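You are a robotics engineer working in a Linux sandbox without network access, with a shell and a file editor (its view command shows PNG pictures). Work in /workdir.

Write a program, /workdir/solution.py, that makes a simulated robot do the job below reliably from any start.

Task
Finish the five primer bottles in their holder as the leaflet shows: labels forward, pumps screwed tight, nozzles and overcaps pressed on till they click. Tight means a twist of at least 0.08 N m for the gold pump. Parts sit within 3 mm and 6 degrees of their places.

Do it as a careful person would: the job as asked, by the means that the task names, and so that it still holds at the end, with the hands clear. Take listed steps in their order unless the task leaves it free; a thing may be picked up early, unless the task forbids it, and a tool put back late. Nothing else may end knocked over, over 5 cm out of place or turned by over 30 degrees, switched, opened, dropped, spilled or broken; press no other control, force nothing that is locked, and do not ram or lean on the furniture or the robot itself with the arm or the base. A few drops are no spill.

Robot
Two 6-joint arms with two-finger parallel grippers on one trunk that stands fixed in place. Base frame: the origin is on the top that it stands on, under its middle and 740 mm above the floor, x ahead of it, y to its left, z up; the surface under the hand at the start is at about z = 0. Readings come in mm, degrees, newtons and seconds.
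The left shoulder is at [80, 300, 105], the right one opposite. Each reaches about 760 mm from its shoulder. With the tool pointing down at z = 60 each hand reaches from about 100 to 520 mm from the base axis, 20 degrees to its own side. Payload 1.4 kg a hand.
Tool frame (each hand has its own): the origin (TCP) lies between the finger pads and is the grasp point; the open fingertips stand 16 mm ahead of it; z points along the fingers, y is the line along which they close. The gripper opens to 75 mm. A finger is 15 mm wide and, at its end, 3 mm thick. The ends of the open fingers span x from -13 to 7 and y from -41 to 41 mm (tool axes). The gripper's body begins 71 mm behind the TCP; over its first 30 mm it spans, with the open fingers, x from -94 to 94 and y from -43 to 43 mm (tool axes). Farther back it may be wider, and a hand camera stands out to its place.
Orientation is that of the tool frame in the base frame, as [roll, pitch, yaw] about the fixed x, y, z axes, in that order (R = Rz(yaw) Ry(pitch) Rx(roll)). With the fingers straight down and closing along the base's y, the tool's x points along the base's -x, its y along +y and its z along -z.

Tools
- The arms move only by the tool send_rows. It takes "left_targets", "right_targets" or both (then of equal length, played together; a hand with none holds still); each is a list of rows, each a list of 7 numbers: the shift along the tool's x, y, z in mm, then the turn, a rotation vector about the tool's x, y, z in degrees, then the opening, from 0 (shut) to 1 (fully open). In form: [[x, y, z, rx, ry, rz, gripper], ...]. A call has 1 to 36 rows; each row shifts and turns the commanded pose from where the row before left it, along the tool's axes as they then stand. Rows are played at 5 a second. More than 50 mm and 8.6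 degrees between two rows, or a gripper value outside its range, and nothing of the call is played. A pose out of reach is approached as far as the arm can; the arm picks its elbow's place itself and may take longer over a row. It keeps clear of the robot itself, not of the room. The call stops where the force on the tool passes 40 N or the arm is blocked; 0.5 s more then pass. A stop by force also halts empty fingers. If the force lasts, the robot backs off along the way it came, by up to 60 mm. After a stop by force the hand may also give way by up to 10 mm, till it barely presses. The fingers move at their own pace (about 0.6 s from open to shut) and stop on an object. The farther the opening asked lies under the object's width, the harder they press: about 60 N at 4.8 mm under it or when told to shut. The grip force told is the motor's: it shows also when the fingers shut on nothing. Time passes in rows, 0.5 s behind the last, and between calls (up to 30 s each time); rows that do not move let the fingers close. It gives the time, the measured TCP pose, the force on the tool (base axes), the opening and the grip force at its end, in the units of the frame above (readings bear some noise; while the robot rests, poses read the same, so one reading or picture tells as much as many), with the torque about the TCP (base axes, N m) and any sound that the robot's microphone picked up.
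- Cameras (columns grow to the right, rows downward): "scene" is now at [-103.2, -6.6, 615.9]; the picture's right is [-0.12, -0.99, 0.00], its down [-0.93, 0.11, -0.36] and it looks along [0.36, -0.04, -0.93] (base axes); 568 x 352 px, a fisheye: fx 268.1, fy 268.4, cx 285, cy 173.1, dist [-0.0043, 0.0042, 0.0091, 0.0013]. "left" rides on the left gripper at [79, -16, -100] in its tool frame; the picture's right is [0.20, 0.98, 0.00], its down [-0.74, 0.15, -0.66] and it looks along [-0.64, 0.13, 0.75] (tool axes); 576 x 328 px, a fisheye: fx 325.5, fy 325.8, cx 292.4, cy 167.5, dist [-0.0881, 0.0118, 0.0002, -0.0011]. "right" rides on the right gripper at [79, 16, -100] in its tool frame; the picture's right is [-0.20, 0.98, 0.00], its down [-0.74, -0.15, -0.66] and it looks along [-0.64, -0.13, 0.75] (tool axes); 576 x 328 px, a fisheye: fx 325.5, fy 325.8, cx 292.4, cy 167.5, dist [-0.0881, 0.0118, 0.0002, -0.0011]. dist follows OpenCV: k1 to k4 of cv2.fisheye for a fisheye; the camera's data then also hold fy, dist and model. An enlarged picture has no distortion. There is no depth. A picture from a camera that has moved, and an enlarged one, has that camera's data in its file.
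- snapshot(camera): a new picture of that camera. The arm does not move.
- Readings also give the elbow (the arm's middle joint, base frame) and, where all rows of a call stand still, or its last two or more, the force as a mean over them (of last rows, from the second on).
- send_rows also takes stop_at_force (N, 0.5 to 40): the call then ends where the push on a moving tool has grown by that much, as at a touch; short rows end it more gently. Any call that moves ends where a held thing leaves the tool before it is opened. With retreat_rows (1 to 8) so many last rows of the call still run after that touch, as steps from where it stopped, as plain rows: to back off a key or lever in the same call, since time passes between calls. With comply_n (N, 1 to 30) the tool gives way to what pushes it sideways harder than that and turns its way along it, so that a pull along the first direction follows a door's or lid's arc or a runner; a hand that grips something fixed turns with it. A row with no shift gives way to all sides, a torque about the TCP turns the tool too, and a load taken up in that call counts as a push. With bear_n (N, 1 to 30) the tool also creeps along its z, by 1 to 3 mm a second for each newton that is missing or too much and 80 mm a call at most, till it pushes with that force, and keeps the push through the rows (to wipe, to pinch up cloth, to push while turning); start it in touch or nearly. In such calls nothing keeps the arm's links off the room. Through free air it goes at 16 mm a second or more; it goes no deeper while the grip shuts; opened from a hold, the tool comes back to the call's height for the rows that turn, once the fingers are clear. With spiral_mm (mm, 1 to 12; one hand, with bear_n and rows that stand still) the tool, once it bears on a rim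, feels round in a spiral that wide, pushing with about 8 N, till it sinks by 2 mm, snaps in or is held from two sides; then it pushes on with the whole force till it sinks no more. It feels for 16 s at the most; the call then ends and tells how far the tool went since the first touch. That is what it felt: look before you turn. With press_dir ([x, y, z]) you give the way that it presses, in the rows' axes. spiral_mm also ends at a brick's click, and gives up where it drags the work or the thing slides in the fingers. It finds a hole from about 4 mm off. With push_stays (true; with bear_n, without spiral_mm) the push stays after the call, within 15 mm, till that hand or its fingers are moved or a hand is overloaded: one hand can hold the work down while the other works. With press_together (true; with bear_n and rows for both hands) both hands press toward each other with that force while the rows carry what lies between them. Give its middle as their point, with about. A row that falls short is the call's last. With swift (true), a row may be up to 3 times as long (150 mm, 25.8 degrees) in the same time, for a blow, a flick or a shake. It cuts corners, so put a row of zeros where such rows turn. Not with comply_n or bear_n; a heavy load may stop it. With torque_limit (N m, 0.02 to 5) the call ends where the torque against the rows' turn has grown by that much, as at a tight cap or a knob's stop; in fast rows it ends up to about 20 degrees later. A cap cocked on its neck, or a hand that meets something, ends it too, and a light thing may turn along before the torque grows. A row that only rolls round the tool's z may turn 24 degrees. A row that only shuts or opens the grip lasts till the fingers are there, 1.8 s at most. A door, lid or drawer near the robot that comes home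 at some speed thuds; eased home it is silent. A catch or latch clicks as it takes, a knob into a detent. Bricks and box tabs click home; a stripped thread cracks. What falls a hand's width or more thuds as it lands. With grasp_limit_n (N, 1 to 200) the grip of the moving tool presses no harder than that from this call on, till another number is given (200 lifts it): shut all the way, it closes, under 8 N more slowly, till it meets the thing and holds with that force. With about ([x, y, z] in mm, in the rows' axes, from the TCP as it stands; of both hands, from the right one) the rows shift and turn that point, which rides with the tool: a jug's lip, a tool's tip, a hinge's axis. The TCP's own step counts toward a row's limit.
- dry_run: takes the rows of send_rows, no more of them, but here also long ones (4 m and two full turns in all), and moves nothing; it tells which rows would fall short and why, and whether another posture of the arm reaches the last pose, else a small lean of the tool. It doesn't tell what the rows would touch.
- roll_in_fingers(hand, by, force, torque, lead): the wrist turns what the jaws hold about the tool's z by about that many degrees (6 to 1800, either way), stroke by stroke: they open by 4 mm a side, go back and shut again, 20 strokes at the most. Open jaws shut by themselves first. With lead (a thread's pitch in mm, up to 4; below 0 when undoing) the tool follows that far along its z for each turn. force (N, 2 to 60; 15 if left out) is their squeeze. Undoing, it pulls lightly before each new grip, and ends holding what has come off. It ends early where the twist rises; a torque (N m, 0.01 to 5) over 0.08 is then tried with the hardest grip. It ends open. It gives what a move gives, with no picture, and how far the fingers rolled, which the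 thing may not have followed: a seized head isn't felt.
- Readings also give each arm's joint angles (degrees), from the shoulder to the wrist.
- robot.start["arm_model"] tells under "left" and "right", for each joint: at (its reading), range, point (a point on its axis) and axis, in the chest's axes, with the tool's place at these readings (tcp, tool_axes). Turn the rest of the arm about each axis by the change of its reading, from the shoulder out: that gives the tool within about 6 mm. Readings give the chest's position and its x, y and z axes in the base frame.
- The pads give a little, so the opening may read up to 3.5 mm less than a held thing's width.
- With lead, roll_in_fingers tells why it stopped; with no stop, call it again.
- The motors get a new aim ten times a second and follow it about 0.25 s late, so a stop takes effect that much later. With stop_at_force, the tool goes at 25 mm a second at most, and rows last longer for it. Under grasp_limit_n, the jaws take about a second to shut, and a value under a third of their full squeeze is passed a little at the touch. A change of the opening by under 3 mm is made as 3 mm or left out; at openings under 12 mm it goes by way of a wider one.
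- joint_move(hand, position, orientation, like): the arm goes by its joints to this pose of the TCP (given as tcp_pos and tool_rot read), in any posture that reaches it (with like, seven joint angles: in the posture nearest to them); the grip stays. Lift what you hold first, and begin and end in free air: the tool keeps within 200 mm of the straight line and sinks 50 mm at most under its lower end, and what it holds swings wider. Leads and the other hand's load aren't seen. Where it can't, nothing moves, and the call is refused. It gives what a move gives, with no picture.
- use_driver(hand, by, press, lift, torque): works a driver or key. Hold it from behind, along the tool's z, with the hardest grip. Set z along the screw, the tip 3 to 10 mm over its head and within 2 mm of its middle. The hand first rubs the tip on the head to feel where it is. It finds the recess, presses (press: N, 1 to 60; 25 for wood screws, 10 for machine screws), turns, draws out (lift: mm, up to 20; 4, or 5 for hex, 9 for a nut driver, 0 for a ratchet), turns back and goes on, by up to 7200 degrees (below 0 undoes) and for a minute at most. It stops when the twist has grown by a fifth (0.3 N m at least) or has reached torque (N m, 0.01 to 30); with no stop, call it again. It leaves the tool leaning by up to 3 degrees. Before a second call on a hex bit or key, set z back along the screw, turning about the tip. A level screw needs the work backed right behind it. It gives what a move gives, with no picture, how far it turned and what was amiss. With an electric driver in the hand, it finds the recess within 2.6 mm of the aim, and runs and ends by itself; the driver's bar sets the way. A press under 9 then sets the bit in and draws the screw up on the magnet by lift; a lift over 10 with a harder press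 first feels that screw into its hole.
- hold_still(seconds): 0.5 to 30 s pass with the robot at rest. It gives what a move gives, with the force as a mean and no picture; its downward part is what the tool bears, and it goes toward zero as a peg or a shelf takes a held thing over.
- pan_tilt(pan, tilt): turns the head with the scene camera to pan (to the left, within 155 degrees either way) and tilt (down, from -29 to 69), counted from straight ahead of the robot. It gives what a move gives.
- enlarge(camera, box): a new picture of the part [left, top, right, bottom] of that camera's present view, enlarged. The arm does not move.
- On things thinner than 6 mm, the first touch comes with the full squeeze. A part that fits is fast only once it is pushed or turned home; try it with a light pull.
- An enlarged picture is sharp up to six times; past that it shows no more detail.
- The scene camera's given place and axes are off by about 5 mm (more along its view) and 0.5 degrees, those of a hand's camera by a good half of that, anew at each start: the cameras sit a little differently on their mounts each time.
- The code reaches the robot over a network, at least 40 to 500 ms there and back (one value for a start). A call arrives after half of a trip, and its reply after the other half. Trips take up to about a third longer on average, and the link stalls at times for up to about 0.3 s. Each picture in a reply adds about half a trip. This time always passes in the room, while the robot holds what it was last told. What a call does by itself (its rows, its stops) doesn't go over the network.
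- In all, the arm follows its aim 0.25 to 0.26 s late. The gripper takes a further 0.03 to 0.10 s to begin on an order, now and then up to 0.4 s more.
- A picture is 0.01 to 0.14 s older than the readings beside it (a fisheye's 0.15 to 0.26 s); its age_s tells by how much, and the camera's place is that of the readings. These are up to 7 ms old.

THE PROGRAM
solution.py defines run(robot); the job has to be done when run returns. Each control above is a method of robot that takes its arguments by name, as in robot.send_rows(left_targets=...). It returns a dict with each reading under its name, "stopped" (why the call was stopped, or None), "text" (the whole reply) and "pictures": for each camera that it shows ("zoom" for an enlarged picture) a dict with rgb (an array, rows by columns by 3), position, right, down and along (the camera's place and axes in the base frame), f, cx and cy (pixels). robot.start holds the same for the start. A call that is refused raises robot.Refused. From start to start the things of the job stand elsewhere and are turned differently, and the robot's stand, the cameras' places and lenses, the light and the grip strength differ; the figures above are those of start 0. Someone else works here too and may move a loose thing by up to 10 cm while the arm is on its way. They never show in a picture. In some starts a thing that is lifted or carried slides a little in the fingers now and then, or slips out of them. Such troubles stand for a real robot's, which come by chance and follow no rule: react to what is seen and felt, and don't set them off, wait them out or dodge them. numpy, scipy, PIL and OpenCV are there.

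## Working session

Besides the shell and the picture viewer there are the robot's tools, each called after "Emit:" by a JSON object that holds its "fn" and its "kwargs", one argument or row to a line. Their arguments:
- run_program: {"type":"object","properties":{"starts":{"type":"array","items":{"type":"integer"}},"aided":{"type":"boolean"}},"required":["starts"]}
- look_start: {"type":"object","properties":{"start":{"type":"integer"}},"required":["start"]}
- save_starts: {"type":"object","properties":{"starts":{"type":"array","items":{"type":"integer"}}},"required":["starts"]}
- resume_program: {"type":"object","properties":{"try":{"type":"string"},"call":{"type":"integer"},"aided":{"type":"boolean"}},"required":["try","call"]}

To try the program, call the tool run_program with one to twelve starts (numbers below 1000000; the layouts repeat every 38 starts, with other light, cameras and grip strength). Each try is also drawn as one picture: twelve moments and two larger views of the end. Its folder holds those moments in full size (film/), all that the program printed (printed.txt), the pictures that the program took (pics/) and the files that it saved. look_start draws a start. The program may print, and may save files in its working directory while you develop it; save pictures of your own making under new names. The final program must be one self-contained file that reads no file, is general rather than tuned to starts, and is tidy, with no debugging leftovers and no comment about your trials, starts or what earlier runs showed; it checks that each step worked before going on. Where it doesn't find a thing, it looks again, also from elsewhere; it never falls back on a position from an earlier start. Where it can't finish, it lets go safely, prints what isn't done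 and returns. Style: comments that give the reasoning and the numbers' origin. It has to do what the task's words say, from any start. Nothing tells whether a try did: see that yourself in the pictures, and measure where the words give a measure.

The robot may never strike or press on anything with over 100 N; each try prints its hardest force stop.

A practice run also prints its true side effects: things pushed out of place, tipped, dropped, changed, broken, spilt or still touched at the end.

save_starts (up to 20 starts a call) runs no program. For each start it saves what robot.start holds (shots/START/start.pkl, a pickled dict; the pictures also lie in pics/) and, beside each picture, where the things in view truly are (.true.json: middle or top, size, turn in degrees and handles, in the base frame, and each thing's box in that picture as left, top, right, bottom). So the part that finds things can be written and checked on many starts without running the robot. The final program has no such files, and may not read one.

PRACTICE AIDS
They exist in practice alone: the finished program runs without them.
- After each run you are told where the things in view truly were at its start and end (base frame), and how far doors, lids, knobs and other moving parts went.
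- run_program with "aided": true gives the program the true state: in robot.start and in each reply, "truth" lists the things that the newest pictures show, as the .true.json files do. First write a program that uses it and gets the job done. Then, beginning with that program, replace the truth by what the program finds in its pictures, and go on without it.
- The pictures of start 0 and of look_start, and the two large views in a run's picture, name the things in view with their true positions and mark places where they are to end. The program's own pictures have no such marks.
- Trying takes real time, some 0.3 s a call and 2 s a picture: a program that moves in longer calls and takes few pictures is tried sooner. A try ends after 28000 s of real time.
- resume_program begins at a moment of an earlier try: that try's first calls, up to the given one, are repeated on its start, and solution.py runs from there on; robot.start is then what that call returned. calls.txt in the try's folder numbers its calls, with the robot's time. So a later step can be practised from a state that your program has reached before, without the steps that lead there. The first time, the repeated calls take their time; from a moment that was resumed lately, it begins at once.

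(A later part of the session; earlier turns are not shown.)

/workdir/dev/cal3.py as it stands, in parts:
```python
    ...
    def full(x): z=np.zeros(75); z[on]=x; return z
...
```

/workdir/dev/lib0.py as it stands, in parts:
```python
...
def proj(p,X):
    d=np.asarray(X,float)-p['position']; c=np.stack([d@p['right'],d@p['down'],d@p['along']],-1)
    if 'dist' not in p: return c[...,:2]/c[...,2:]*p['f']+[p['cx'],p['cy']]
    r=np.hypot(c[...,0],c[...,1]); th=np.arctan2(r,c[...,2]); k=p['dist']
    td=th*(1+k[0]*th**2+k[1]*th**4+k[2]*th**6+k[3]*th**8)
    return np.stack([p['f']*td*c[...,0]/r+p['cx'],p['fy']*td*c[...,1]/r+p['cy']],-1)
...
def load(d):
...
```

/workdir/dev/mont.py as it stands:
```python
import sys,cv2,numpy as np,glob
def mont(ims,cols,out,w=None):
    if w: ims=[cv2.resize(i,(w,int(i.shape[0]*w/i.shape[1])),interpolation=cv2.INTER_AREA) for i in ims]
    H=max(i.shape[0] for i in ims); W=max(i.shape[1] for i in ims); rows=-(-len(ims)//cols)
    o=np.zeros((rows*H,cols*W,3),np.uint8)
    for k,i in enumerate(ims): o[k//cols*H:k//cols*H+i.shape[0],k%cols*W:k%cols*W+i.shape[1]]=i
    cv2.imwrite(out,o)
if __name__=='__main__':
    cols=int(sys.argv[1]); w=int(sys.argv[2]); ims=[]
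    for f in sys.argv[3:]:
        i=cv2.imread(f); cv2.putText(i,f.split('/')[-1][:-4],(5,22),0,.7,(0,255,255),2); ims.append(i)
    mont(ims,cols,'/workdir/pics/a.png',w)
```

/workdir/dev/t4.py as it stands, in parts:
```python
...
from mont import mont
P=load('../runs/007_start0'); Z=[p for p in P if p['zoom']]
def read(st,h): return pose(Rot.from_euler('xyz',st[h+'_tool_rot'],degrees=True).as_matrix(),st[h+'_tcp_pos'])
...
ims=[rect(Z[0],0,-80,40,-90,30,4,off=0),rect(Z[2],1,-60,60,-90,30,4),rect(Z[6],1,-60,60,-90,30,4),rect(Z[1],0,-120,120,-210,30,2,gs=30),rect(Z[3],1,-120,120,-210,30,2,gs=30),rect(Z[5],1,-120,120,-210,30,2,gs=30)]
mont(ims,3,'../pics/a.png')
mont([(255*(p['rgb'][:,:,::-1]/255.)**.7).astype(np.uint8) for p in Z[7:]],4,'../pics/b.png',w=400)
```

Emit:
{"fn": "run_program", "kwargs": {
  "starts": [6,7,8,9,10,11,13,15,17,18],
  "aided": true
}}

```text
start 6: the program ran to its end; ended at 12 s after 13 calls; force stops 0; side effects: none; picture: runs/008_start6/film.png
truly, at the start (base frame, mm): green primer bottle middle [149.0, 142.0, 38.0], turned -10.0 degrees; yellow primer bottle middle [340.0, 408.0, 38.0], turned -92.0 degrees; orange primer bottle middle [319.0, 109.0, 38.0], turned -177.0 degrees; pink primer bottle middle [407.0, 65.0, 38.0], turned 4.0 degrees; purple primer bottle middle [356.0, 306.0, 38.0], turned 59.0 degrees; gold pump middle [360.0, -2.0, 12.0], turned -94.0 degrees; white nozzle middle [357.0, -109.0, 7.0], turned -56.0 degrees; round overcap middle [169.0, -4.0, 15.0], turned -136.0 degrees; gold pump middle [244.0, 7.0, 34.0], turned 175.0 degrees; round overcap middle [244.0, -271.0, 15.0], turned 170.0 degrees; gold pump middle [494.0, -192.0, 13.0], turned 12.0 degrees; white nozzle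 middle [455.0, -118.0, 7.0], turned 64.0 degrees; round overcap middle [10.0, -150.0, 15.0], turned 164.0 degrees; gold pump middle [407.0, -49.0, 12.0], turned 57.0 degrees; round overcap middle [361.0, -321.0, 15.0], turned -123.0 degrees; gold pump middle [447.0, -145.0, 12.0], turned 58.0 degrees
truly, at the end (base frame, mm): green primer bottle middle [149.0, 142.0, 38.0], turned -10.0 degrees; yellow primer bottle middle [340.0, 408.0, 38.0], turned -92.0 degrees; orange primer bottle middle [319.0, 109.0, 38.0], turned -177.0 degrees; pink primer bottle middle [407.0, 65.0, 38.0], turned 4.0 degrees; purple primer bottle middle [356.0, 306.0, 38.0], turned 59.0 degrees; gold pump middle [360.0, -2.0, 12.0], turned -94.0 degrees; round overcap middle [169.0, -4.0, 15.0], turned -136.0 degrees; gold pump middle [244.0, 7.0, 34.0], turned 175.0 degrees; white nozzle middle [119.0, -26.0, 7.0], turned 167.0 degrees; round overcap middle [244.0, -271.0, 15.0], turned 170.0 degrees; gold pump middle [494.0, -192.0, 13.0], turned 12.0 degrees; white nozzle middle [455.0, -118.0, 7.0], turned 64.0 degrees; round overcap middle [10.0, -150.0, 15.0], turned 164.0 degrees; gold pump middle [407.0, -49.0, 12.0], turned 57.0 degrees; white nozzle middle [32.0, 154.0, 7.0], turned 166.0 degrees; round overcap middle [361.0, -321.0, 15.0], turned -123.0 degrees

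start 7: the program ran to its end; ended at 12 s after 13 calls; force stops 0; side effects: none; picture: runs/008_start7/film.png
truly, at the start (base frame, mm): green primer bottle middle [347.0, 123.0, 38.0], turned -89.0 degrees; yellow primer bottle middle [432.0, -91.0, 38.0], turned -117.0 degrees; orange primer bottle middle [144.0, 83.0, 38.0], turned -33.0 degrees; pink primer bottle middle [273.0, 233.0, 38.0], turned -41.0 degrees; purple primer bottle middle [429.0, 61.0, 38.0], turned -149.0 degrees; gold pump middle [398.0, -410.0, 12.0], turned 17.0 degrees; round overcap middle [218.0, -170.0, 15.0], turned 94.0 degrees; gold pump middle [191.0, -394.0, 12.0], turned -26.0 degrees; round overcap middle [283.0, -372.0, 15.0], turned -150.0 degrees; gold pump middle [498.0, -406.0, 12.0], turned 7.0 degrees; white nozzle middle [380.0, 73.0, 7.0], turned -94.0 degrees; round overcap middle [375.0, -86.0, 15.0], turned -97.0 degrees; gold pump middle [130.0, -136.0, 12.0], turned 104.0 degrees; white nozzle middle [313.0, -163.0, 7.0], turned 106.0 degrees; round overcap middle [512.0, -234.0, 15.0], turned 106.0 degrees; gold pump middle [303.0, -115.0, 12.0], turned -179.0 degrees
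truly, at the end (base frame, mm): green primer bottle middle [347.0, 123.0, 38.0], turned -89.0 degrees; yellow primer bottle middle [432.0, -91.0, 38.0], turned -117.0 degrees; orange primer bottle middle [144.0, 83.0, 38.0], turned -33.0 degrees; pink primer bottle middle [273.0, 233.0, 38.0], turned -41.0 degrees; purple primer bottle middle [429.0, 61.0, 38.0], turned -149.0 degrees; gold pump middle [398.0, -410.0, 12.0], turned 17.0 degrees; white nozzle middle [36.0, -102.0, 7.0], turned 141.0 degrees; round overcap middle [218.0, -170.0, 15.0], turned 94.0 degrees; gold pump middle [191.0, -394.0, 12.0], turned -26.0 degrees; white nozzle middle [147.0, -35.0, 7.0], turned 118.0 degrees; round overcap middle [283.0, -372.0, 15.0], turned -150.0 degrees; gold pump middle [498.0, -406.0, 12.0], turned 7.0 degrees; white nozzle middle [380.0, 73.0, 7.0], turned -94.0 degrees; round overcap middle [375.0, -86.0, 15.0], turned -97.0 degrees; gold pump middle [130.0, -136.0, 12.0], turned 104.0 degrees; round overcap middle [512.0, -234.0, 15.0], turned 106.0 degrees

start 8: the program ran to its end; ended at 8 s after 13 calls; force stops 0; side effects: none; picture: runs/008_start8/film.png
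truly, at the start (base frame, mm): green primer bottle middle [71.0, 151.0, 38.0], turned 23.0 degrees; yellow primer bottle middle [372.0, 282.0, 38.0], turned -65.0 degrees; orange primer bottle middle [273.0, 428.0, 38.0], turned 16.0 degrees; pink primer bottle middle [478.0, 380.0, 38.0], turned 30.0 degrees; purple primer bottle middle [481.0, 271.0, 38.0], turned -155.0 degrees; gold pump middle [529.0, -347.0, 12.0], turned 166.0 degrees; white nozzle middle [396.0, 219.0, 7.0], turned 134.0 degrees; round overcap middle [298.0, -260.0, 15.0], turned 94.0 degrees; gold pump middle [414.0, 105.0, 12.0], turned -136.0 degrees; round overcap middle [362.0, -377.0, 15.0], turned 5.0 degrees; gold pump middle [552.0, -298.0, 12.0], turned 17.0 degrees; white nozzle middle [354.0, 110.0, 7.0], turned -94.0 degrees; round overcap middle [548.0, -196.0, 15.0], turned 168.0 degrees; gold pump middle [349.0, -28.0, 13.0], turned 124.0 degrees; white nozzle middle [422.0, -58.0, 7.0], turned -164.0 degrees; round overcap middle [476.0, -229.0, 15.0], turned 175.0 degrees
truly, at the end (base frame, mm): green primer bottle middle [71.0, 151.0, 38.0], turned 23.0 degrees; yellow primer bottle middle [372.0, 282.0, 38.0], turned -65.0 degrees; orange primer bottle middle [273.0, 428.0, 38.0], turned 16.0 degrees; pink primer bottle middle [478.0, 380.0, 38.0], turned 30.0 degrees; purple primer bottle middle [481.0, 271.0, 38.0], turned -155.0 degrees; gold pump middle [529.0, -347.0, 12.0], turned 166.0 degrees; white nozzle middle [396.0, 219.0, 7.0], turned 134.0 degrees; round overcap middle [298.0, -260.0, 15.0], turned 94.0 degrees; gold pump middle [414.0, 105.0, 12.0], turned -136.0 degrees; white nozzle middle [212.0, 248.0, 7.0], turned -95.0 degrees; round overcap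 middle [362.0, -377.0, 15.0], turned 5.0 degrees; gold pump middle [552.0, -298.0, 12.0], turned 17.0 degrees; white nozzle middle [354.0, 110.0, 7.0], turned -94.0 degrees; round overcap middle [548.0, -196.0, 15.0], turned 168.0 degrees; gold pump middle [349.0, -28.0, 13.0], turned 124.0 degrees; white nozzle middle [422.0, -58.0, 7.0], turned -164.0 degrees

start 9: the program ran to its end; ended at 9 s after 13 calls; force stops 0; side effects: none; picture: runs/008_start9/film.png
truly, at the start (base frame, mm): green primer bottle middle [284.0, 303.0, 38.0], turned -67.0 degrees; yellow primer bottle middle [370.0, 26.0, 38.0], turned 109.0 degrees; orange primer bottle middle [175.0, 239.0, 38.0], turned 61.0 degrees; pink primer bottle middle [411.0, 351.0, 38.0], turned 24.0 degrees; purple primer bottle middle [285.0, 412.0, 38.0], turned -178.0 degrees; gold pump middle [291.0, -332.0, 12.0], turned -179.0 degrees; white nozzle middle [453.0, 203.0, 7.0], turned 116.0 degrees; round overcap middle [427.0, -123.0, 15.0], turned 38.0 degrees; gold pump middle [213.0, -135.0, 12.0], turned 126.0 degrees; round overcap middle [470.0, -306.0, 15.0], turned 38.0 degrees; gold pump middle [257.0, -15.0, 13.0], turned 0.0 degrees; white nozzle middle [494.0, 21.0, 7.0], turned 129.0 degrees; round overcap middle [401.0, -256.0, 15.0], turned -71.0 degrees; gold pump middle [214.0, -343.0, 12.0], turned -147.0 degrees; white nozzle middle [173.0, -277.0, 7.0], turned -42.0 degrees; round overcap middle [461.0, -36.0, 15.0], turned -49.0 degrees
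truly, at the end (base frame, mm): green primer bottle middle [284.0, 303.0, 38.0], turned -67.0 degrees; yellow primer bottle middle [370.0, 26.0, 38.0], turned 109.0 degrees; orange primer bottle middle [175.0, 239.0, 38.0], turned 61.0 degrees; pink primer bottle middle [411.0, 351.0, 38.0], turned 24.0 degrees; purple primer bottle middle [285.0, 412.0, 38.0], turned -178.0 degrees; gold pump middle [291.0, -332.0, 12.0], turned -179.0 degrees; white nozzle middle [453.0, 203.0, 7.0], turned 116.0 degrees; round overcap middle [427.0, -123.0, 15.0], turned 38.0 degrees; gold pump middle [213.0, -135.0, 12.0], turned 126.0 degrees; white nozzle middle [136.0, 52.0, 7.0], turned 178.0 degrees; round overcap middle [470.0, -306.0, 15.0], turned 38.0 degrees; gold pump middle [257.0, -15.0, 13.0], turned 0.0 degrees; white nozzle middle [494.0, 21.0, 7.0], turned 129.0 degrees; round overcap middle [401.0, -256.0, 15.0], turned -71.0 degrees; gold pump middle [214.0, -343.0, 12.0], turned -147.0 degrees; white nozzle middle [173.0, -277.0, 7.0], turned -42.0 degrees

start 10: the program ran to its end; ended at 10 s after 13 calls; force stops 0; side effects: none; picture: runs/008_start10/film.png
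truly, at the start (base frame, mm): green primer bottle middle [244.0, 235.0, 38.0], turned 133.0 degrees; yellow primer bottle middle [421.0, -51.0, 38.0], turned -8.0 degrees; orange primer bottle middle [184.0, 119.0, 38.0], turned 103.0 degrees; pink primer bottle middle [244.0, 351.0, 38.0], turned -12.0 degrees; purple primer bottle middle [472.0, 291.0, 38.0], turned 83.0 degrees; gold pump middle [188.0, -364.0, 12.0], turned 80.0 degrees; round overcap middle [192.0, -303.0, 15.0], turned -35.0 degrees; gold pump middle [446.0, -355.0, 12.0], turned 58.0 degrees; white nozzle middle [368.0, 19.0, 7.0], turned -142.0 degrees; round overcap middle [175.0, -221.0, 15.0], turned -42.0 degrees; gold pump middle [138.0, -140.0, 12.0], turned 172.0 degrees; round overcap middle [197.0, -45.0, 15.0], turned 18.0 degrees; gold pump middle [299.0, -409.0, 12.0], turned 35.0 degrees; white nozzle middle [379.0, 198.0, 7.0], turned 14.0 degrees; round overcap middle [477.0, -120.0, 15.0], turned 37.0 degrees; gold pump middle [466.0, 77.0, 12.0], turned 60.0 degrees
truly, at the end (base frame, mm): green primer bottle middle [244.0, 235.0, 38.0], turned 133.0 degrees; yellow primer bottle middle [421.0, -51.0, 38.0], turned -8.0 degrees; orange primer bottle middle [184.0, 119.0, 38.0], turned 103.0 degrees; pink primer bottle middle [244.0, 351.0, 38.0], turned -12.0 degrees; purple primer bottle middle [472.0, 291.0, 38.0], turned 83.0 degrees; gold pump middle [188.0, -364.0, 12.0], turned 80.0 degrees; white nozzle middle [151.0, -31.0, 7.0], turned -48.0 degrees; round overcap middle [192.0, -303.0, 15.0], turned -35.0 degrees; gold pump middle [446.0, -355.0, 12.0], turned 58.0 degrees; white nozzle middle [368.0, 19.0, 7.0], turned -142.0 degrees; round overcap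 middle [175.0, -221.0, 15.0], turned -42.0 degrees; gold pump middle [138.0, -140.0, 12.0], turned 172.0 degrees; white nozzle middle [223.0, -158.0, 7.0], turned 145.0 degrees; round overcap middle [197.0, -45.0, 15.0], turned 18.0 degrees; gold pump middle [299.0, -409.0, 12.0], turned 35.0 degrees; white nozzle middle [379.0, 198.0, 7.0], turned 14.0 degrees

start 11: the program ran to its end; ended at 13 s after 13 calls; force stops 0; side effects: none; picture: runs/008_start11/film.png
truly, at the start (base frame, mm): green primer bottle middle [317.0, 446.0, 38.0], turned 74.0 degrees; yellow primer bottle middle [192.0, 420.0, 38.0], turned 139.0 degrees; orange primer bottle middle [278.0, 552.0, 38.0], turned 38.0 degrees; pink primer bottle middle [157.0, 285.0, 38.0], turned 58.0 degrees; purple primer bottle middle [424.0, 161.0, 38.0], turned -161.0 degrees; gold pump middle [581.0, -22.0, 12.0], turned -105.0 degrees; white nozzle middle [371.0, 167.0, 7.0], turned 157.0 degrees; round overcap middle [104.0, -15.0, 15.0], turned -36.0 degrees; gold pump middle [99.0, -76.0, 12.0], turned 140.0 degrees; round overcap middle [202.0, -129.0, 15.0], turned 70.0 degrees; gold pump middle [341.0, -3.0, 12.0], turned 85.0 degrees; white nozzle middle [406.0, 4.0, 7.0], turned -90.0 degrees; round overcap middle [637.0, -16.0, 15.0], turned -132.0 degrees; gold pump middle [408.0, 209.0, 12.0], turned 75.0 degrees; round overcap middle [394.0, 81.0, 15.0], turned -7.0 degrees; gold pump middle [154.0, 105.0, 12.0], turned -174.0 degrees
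truly, at the end (base frame, mm): green primer bottle middle [317.0, 446.0, 38.0], turned 74.0 degrees; yellow primer bottle middle [192.0, 420.0, 38.0], turned 139.0 degrees; orange primer bottle middle [278.0, 552.0, 38.0], turned 38.0 degrees; pink primer bottle middle [157.0, 285.0, 38.0], turned 58.0 degrees; purple primer bottle middle [424.0, 161.0, 38.0], turned -161.0 degrees; gold pump middle [581.0, -22.0, 12.0], turned -105.0 degrees; white nozzle middle [371.0, 167.0, 7.0], turned 157.0 degrees; round overcap middle [104.0, -15.0, 15.0], turned -36.0 degrees; gold pump middle [99.0, -76.0, 12.0], turned 140.0 degrees; white nozzle middle [193.0, 207.0, 7.0], turned -41.0 degrees; round overcap middle [202.0, -129.0, 15.0], turned 70.0 degrees; gold pump middle [341.0, -3.0, 12.0], turned 85.0 degrees; white nozzle middle [406.0, 4.0, 7.0], turned -90.0 degrees; round overcap middle [637.0, -16.0, 15.0], turned -132.0 degrees; gold pump middle [408.0, 209.0, 12.0], turned 75.0 degrees; white nozzle middle [157.0, 23.0, 7.0], turned -55.0 degrees

start 13: the program ran to its end; ended at 9 s after 13 calls; force stops 0; side effects: none; picture: runs/008_start13/film.png
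truly, at the start (base frame, mm): green primer bottle middle [371.0, 32.0, 38.0], turned 163.0 degrees; yellow primer bottle middle [252.0, 156.0, 38.0], turned 176.0 degrees; orange primer bottle middle [298.0, 329.0, 38.0], turned 63.0 degrees; pink primer bottle middle [467.0, 141.0, 38.0], turned -140.0 degrees; purple primer bottle middle [297.0, 215.0, 38.0], turned -51.0 degrees; gold pump middle [162.0, -22.0, 12.0], turned -172.0 degrees; white nozzle middle [376.0, -76.0, 7.0], turned 123.0 degrees; round overcap middle [354.0, -409.0, 15.0], turned 52.0 degrees; gold pump middle [505.0, 28.0, 12.0], turned -31.0 degrees; white nozzle middle [431.0, 25.0, 7.0], turned 34.0 degrees; round overcap middle [222.0, -25.0, 15.0], turned 78.0 degrees; gold pump middle [433.0, -81.0, 12.0], turned -141.0 degrees; white nozzle middle [200.0, 113.0, 7.0], turned -134.0 degrees; round overcap middle [249.0, -330.0, 15.0], turned 36.0 degrees; gold pump middle [397.0, -440.0, 12.0], turned 173.0 degrees; white nozzle middle [332.0, -325.0, 7.0], turned 97.0 degrees
truly, at the end (base frame, mm): green primer bottle middle [371.0, 32.0, 38.0], turned 163.0 degrees; yellow primer bottle middle [252.0, 156.0, 38.0], turned 176.0 degrees; orange primer bottle middle [298.0, 329.0, 38.0], turned 63.0 degrees; pink primer bottle middle [467.0, 141.0, 38.0], turned -140.0 degrees; purple primer bottle middle [297.0, 215.0, 38.0], turned -51.0 degrees; gold pump middle [162.0, -22.0, 12.0], turned -172.0 degrees; round overcap middle [354.0, -409.0, 15.0], turned 52.0 degrees; gold pump middle [505.0, 28.0, 12.0], turned -31.0 degrees; white nozzle middle [431.0, 25.0, 7.0], turned 34.0 degrees; round overcap middle [222.0, -25.0, 15.0], turned 78.0 degrees; gold pump middle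 [433.0, -81.0, 12.0], turned -141.0 degrees; white nozzle middle [200.0, 113.0, 7.0], turned -134.0 degrees; round overcap middle [249.0, -330.0, 15.0], turned 36.0 degrees; gold pump middle [397.0, -440.0, 12.0], turned 173.0 degrees; white nozzle middle [332.0, -325.0, 7.0], turned 97.0 degrees; round overcap middle [572.0, -354.0, 15.0], turned 86.0 degrees

start 15: the program ran to its end; ended at 16 s after 13 calls; force stops 0; side effects: none; picture: runs/008_start15/film.png
truly, at the start (base frame, mm): green primer bottle middle [109.0, -104.0, 38.0], turned 76.0 degrees; yellow primer bottle middle [465.0, -118.0, 38.0], turned -176.0 degrees; orange primer bottle middle [281.0, 75.0, 38.0], turned 129.0 degrees; pink primer bottle middle [168.0, -64.0, 38.0], turned 149.0 degrees; purple primer bottle middle [378.0, 122.0, 38.0], turned 133.0 degrees; white nozzle middle [363.0, -10.0, 7.0], turned -35.0 degrees; round overcap middle [357.0, -274.0, 15.0], turned 98.0 degrees; gold pump middle [193.0, -336.0, 12.0], turned -61.0 degrees; white nozzle middle [380.0, -330.0, 7.0], turned -110.0 degrees; round overcap middle [156.0, -201.0, 15.0], turned 162.0 degrees; gold pump middle [244.0, -391.0, 12.0], turned -118.0 degrees; white nozzle middle [499.0, -249.0, 7.0], turned -95.0 degrees; round overcap middle [173.0, -515.0, 15.0], turned -76.0 degrees; gold pump middle [182.0, -246.0, 12.0], turned 132.0 degrees; round overcap middle [456.0, -298.0, 15.0], turned 124.0 degrees; gold pump middle [390.0, -166.0, 12.0], turned 163.0 degrees
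truly, at the end (base frame, mm): green primer bottle middle [109.0, -104.0, 38.0], turned 76.0 degrees; yellow primer bottle middle [465.0, -118.0, 38.0], turned -176.0 degrees; orange primer bottle middle [281.0, 75.0, 38.0], turned 129.0 degrees; pink primer bottle middle [168.0, -64.0, 38.0], turned 149.0 degrees; purple primer bottle middle [378.0, 122.0, 38.0], turned 133.0 degrees; gold pump middle [157.0, -376.0, 12.0], turned 122.0 degrees; white nozzle middle [363.0, -10.0, 7.0], turned -35.0 degrees; round overcap middle [357.0, -274.0, 15.0], turned 98.0 degrees; gold pump middle [193.0, -336.0, 12.0], turned -61.0 degrees; white nozzle middle [380.0, -330.0, 7.0], turned -110.0 degrees; round overcap middle [156.0, -201.0, 15.0], turned 162.0 degrees; gold pump middle [244.0, -391.0, 12.0], turned -118.0 degrees; round overcap middle [173.0, -515.0, 15.0], turned -76.0 degrees; gold pump middle [182.0, -246.0, 12.0], turned 132.0 degrees; white nozzle middle [180.0, -293.0, 7.0], turned 42.0 degrees; round overcap middle [456.0, -298.0, 15.0], turned 124.0 degrees

start 17: the program ran to its end; ended at 8 s after 13 calls; force stops 0; side effects: none; picture: runs/008_start17/film.png
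truly, at the start (base frame, mm): green primer bottle middle [333.0, 646.0, 38.0], turned -136.0 degrees; yellow primer bottle middle [372.0, 341.0, 38.0], turned -54.0 degrees; orange primer bottle middle [188.0, 469.0, 38.0], turned 70.0 degrees; pink primer bottle middle [312.0, 574.0, 38.0], turned -37.0 degrees; purple primer bottle middle [390.0, 415.0, 38.0], turned 90.0 degrees; gold pump middle [390.0, -3.0, 12.0], turned 62.0 degrees; round overcap middle [409.0, -137.0, 15.0], turned 94.0 degrees; gold pump middle [483.0, -64.0, 13.0], turned 177.0 degrees; round overcap middle [30.0, 94.0, 15.0], turned -89.0 degrees; gold pump middle [207.0, 145.0, 12.0], turned 90.0 degrees; white nozzle middle [374.0, 269.0, 7.0], turned -161.0 degrees; round overcap middle [442.0, 226.0, 15.0], turned 41.0 degrees; gold pump middle [209.0, 90.0, 12.0], turned 168.0 degrees; white nozzle middle [435.0, 275.0, 7.0], turned -156.0 degrees; round overcap middle [193.0, -50.0, 15.0], turned 19.0 degrees; gold pump middle [481.0, -117.0, 12.0], turned 23.0 degrees
truly, at the end (base frame, mm): green primer bottle middle [333.0, 646.0, 38.0], turned -136.0 degrees; yellow primer bottle middle [372.0, 341.0, 38.0], turned -54.0 degrees; orange primer bottle middle [188.0, 469.0, 38.0], turned 70.0 degrees; pink primer bottle middle [312.0, 574.0, 38.0], turned -37.0 degrees; purple primer bottle middle [390.0, 415.0, 38.0], turned 90.0 degrees; gold pump middle [390.0, -3.0, 12.0], turned 62.0 degrees; white nozzle middle [177.0, 253.0, 7.0], turned 55.0 degrees; round overcap middle [409.0, -137.0, 15.0], turned 94.0 degrees; gold pump middle [483.0, -64.0, 13.0], turned 177.0 degrees; round overcap middle [30.0, 94.0, 15.0], turned -89.0 degrees; gold pump middle [207.0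, 145.0, 12.0], turned 90.0 degrees; white nozzle middle [374.0, 269.0, 7.0], turned -161.0 degrees; round overcap middle [442.0, 226.0, 15.0], turned 41.0 degrees; gold pump middle [209.0, 90.0, 12.0], turned 168.0 degrees; white nozzle middle [435.0, 275.0, 7.0], turned -156.0 degrees; round overcap middle [193.0, -50.0, 15.0], turned 19.0 degrees

start 18: the program ran to its end; ended at 11 s after 13 calls; force stops 0; side effects: none; picture: runs/008_start18/film.png
truly, at the start (base frame, mm): green primer bottle middle [134.0, 77.0, 38.0], turned 48.0 degrees; yellow primer bottle middle [271.0, 253.0, 38.0], turned -62.0 degrees; orange primer bottle middle [387.0, 123.0, 38.0], turned -103.0 degrees; pink primer bottle middle [246.0, 104.0, 38.0], turned -31.0 degrees; purple primer bottle middle [477.0, 145.0, 38.0], turned -126.0 degrees; gold pump middle [304.0, -512.0, 12.0], turned -15.0 degrees; white nozzle middle [448.0, 236.0, 7.0], turned -48.0 degrees; round overcap middle [164.0, -120.0, 15.0], turned 17.0 degrees; gold pump middle [501.0, -151.0, 12.0], turned 3.0 degrees; round overcap middle [423.0, -549.0, 15.0], turned -138.0 degrees; gold pump middle [229.0, -157.0, 12.0], turned 153.0 degrees; white nozzle middle [417.0, -185.0, 7.0], turned -2.0 degrees; round overcap middle [235.0, -446.0, 15.0], turned -81.0 degrees; gold pump middle [436.0, -452.0, 13.0], turned 157.0 degrees; round overcap middle [168.0, -242.0, 15.0], turned 159.0 degrees; gold pump middle [250.0, -379.0, 12.0], turned 85.0 degrees
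truly, at the end (base frame, mm): green primer bottle middle [134.0, 77.0, 38.0], turned 48.0 degrees; yellow primer bottle middle [271.0, 253.0, 38.0], turned -62.0 degrees; orange primer bottle middle [387.0, 123.0, 38.0], turned -103.0 degrees; pink primer bottle middle [246.0, 104.0, 38.0], turned -31.0 degrees; purple primer bottle middle [477.0, 145.0, 38.0], turned -126.0 degrees; gold pump middle [304.0, -512.0, 12.0], turned -15.0 degrees; white nozzle middle [448.0, 236.0, 7.0], turned -48.0 degrees; round overcap middle [164.0, -120.0, 15.0], turned 17.0 degrees; gold pump middle [501.0, -151.0, 12.0], turned 3.0 degrees; white nozzle middle [167.0, -15.0, 7.0], turned 90.0 degrees; round overcap middle [423.0, -549.0, 15.0], turned -138.0 degrees; gold pump middle [229.0, -157.0, 12.0], turned 153.0 degrees; round overcap middle [235.0, -446.0, 15.0], turned -81.0 degrees; gold pump middle [436.0, -452.0, 13.0], turned 157.0 degrees; white nozzle middle [187.0, 98.0, 7.0], turned -25.0 degrees; round overcap middle [168.0, -242.0, 15.0], turned 159.0 degrees
```

```bash
cd /workdir/dev
cat > t5.py <<'E'
from lib0 import *
from mont import mont
import glob
ims=[]
for d in ['008_start%d'%i for i in(6,11,15,17,18,10)]:
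    P=load('../runs/'+d); xs,ys=np.meshgrid(np.arange(760,-80,-1.9),np.arange(760,-760,-1.9),indexing='ij'); X=np.stack([xs,ys,xs*0],-1)
    o=np.zeros(xs.shape+(3,),np.uint8); best=np.full(xs.shape,1e9)
    for p in P:
        u=proj(p,X).astype(np.float32); h,w=p['rgb'].shape[:2]; s=np.maximum(abs(u[...,0]/w-.5),abs(u[...,1]/h-.5)); m=(s<.5); s=s+(0 if p['zoom'] else 1); m&=s<best
        o[m]=cv2.remap(p['rgb'][:,:,::-1],u[...,0],u[...,1],1)[m]; best[m]=s[m]
    for x in range(0,701,100):
        for y in range(-700,701,100): cv2.circle(o,(int((760-y)/1.9),int((760-x)/1.9)),3 if x==y==0 else 1,(255,0,0),-1)
    cv2.putText(o,d[4:],(5,22),0,.7,(0,255,255),2); ims.append(o)
mont(ims,2,'../pics/a.png')
E
python3 t5.py
```

```text
(no output)
```

View /workdir/pics/a.png

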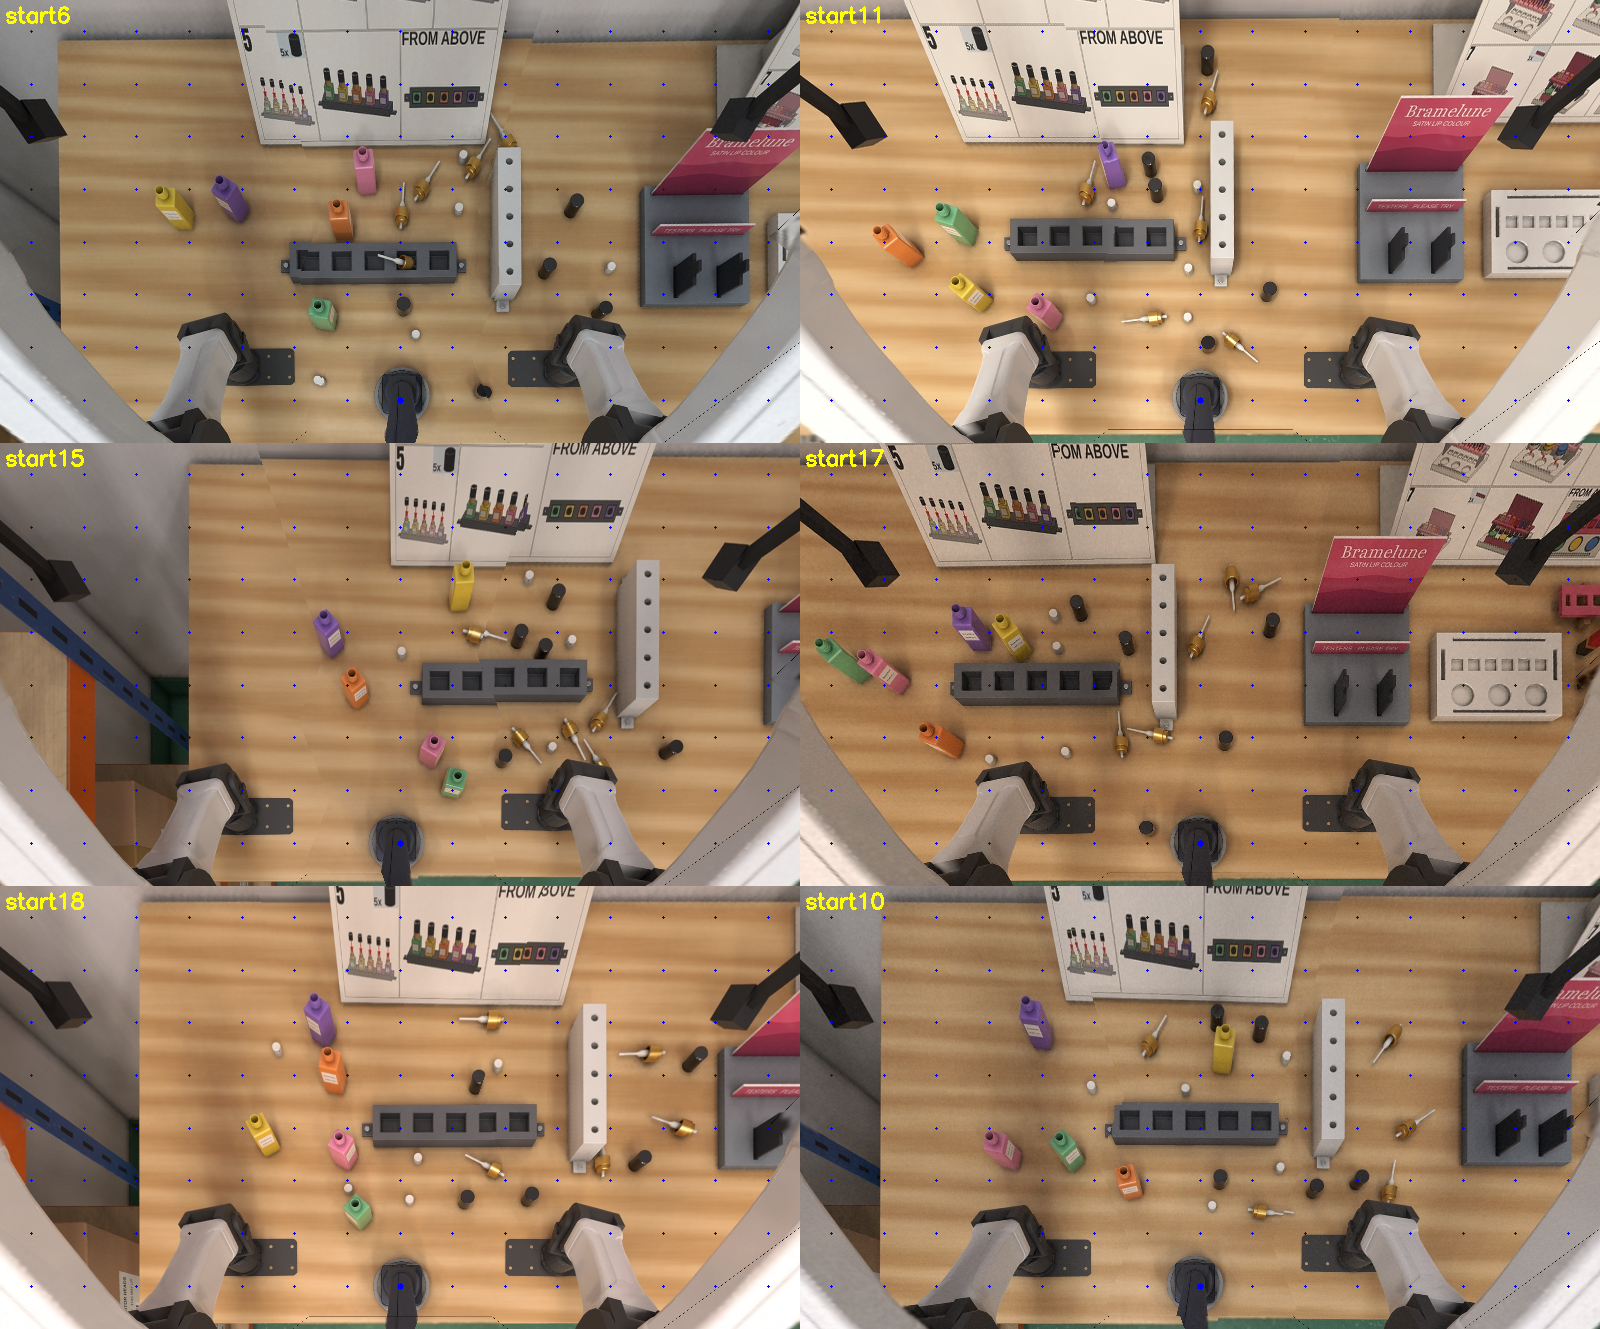

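```bash
cd /workdir/dev
cat > t6.py <<'E'
from lib0 import *
from mont import mont
import glob
S=500; keys=['green','yellow','orange','pink','purple','gold','white','round']
Hs={k:np.zeros((S,S)) for k in keys}; Hv={k:np.zeros((S,S)) for k in keys}
for d in sorted(glob.glob('../runs/00[58]_start*')):
    P=[p for p in load(d) if p['zoom']]
    xs,ys=np.meshgrid(np.arange(100,500,8.),np.arange(-200,400,8.)); X=np.stack([xs,ys,xs*0],-1).reshape(-1,3); tab=[]
    for p in P:
        u=proj(p,X).astype(int); m=(u>0).all(1)&(u<568).all(1); tab.append(p['rgb'][u[m,1],u[m,0]])
    ref=np.median(np.vstack(tab),0); print(d[-7:],ref,end='; ')
    for p in P:
        L=np.log((cv2.GaussianBlur(p['rgb'],(0,0),.7)+4.)/(ref+4))
        for t in p['truth']:
            k=t['name'].split()[0]; u=proj(p,t['centre']).astype(int); r=40 if 'bottle' in t['name'] or k=='gold' else 18
            if (u<r).any() or (u>568-r).any(): continue
            w=L[u[1]-r:u[1]+r,u[0]-r:u[0]+r].reshape(-1,3); a=w[:,0]-w[:,1]; b=w[:,2]-w[:,1]; v=w[:,1]
            np.add.at(Hs[k],(np.clip(S*.55-b*150,0,S-1).astype(int),np.clip(S/2+a*200,0,S-1).astype(int)),1)
            np.add.at(Hv[k],(np.clip(S*.3-v*150,0,S-1).astype(int),np.clip(S/2+b*150,0,S-1).astype(int)),1)
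def draw(H,ks,cols,grid):
    o=np.zeros((S,S,3))
    for k,c in zip(ks,cols): o+=np.log1p(cv2.GaussianBlur(H[k],(0,0),1.2))[...,None]*np.array(c)/4.5
    o=np.clip(o,0,255).astype(np.uint8); x0,y0,sx,sy=grid
    for i in range(-8,9):
        for j in range(-8,9): cv2.circle(o,(int(x0+i*.25*sx),int(y0+j*.25*sy)),2 if i==j==0 else 0,(255,255,255),-1)
    return o
g1=(S/2,S*.55,200,150); g2=(S/2,S*.3,150,150)
mont([draw(Hs,keys[:5],[(0,255,0),(0,200,200),(0,80,255),(160,100,255),(255,0,100)],g1),draw(Hs,keys[5:],[(0,200,255),(255,0,0),(0,0,0)],g1),draw(Hv,keys[5:],[(0,255,0),(255,0,0),(0,0,255)],g2)],3,'../pics/a.png')
E
python3 t6.py
```

```text
_start0 [136. 106.  76.]; _start1 [152. 122.  83.]; _start2 [153. 121.  87.]; _start3 [143. 108.  72.]; _start4 [176. 139.  92.]; _start5 [141. 111.  82.]; start10 [155. 121.  87.]; start11 [192. 150. 103.]; start13 [178. 127.  86.]; start15 [165. 127.  88.]; start17 [150. 109.  71.]; start18 [190. 141.  96.]; _start6 [140. 114.  85.]; _start7 [183. 132.  90.]; _start8 [156. 127.  95.]; _start9 [134. 105.  73.]; 
```

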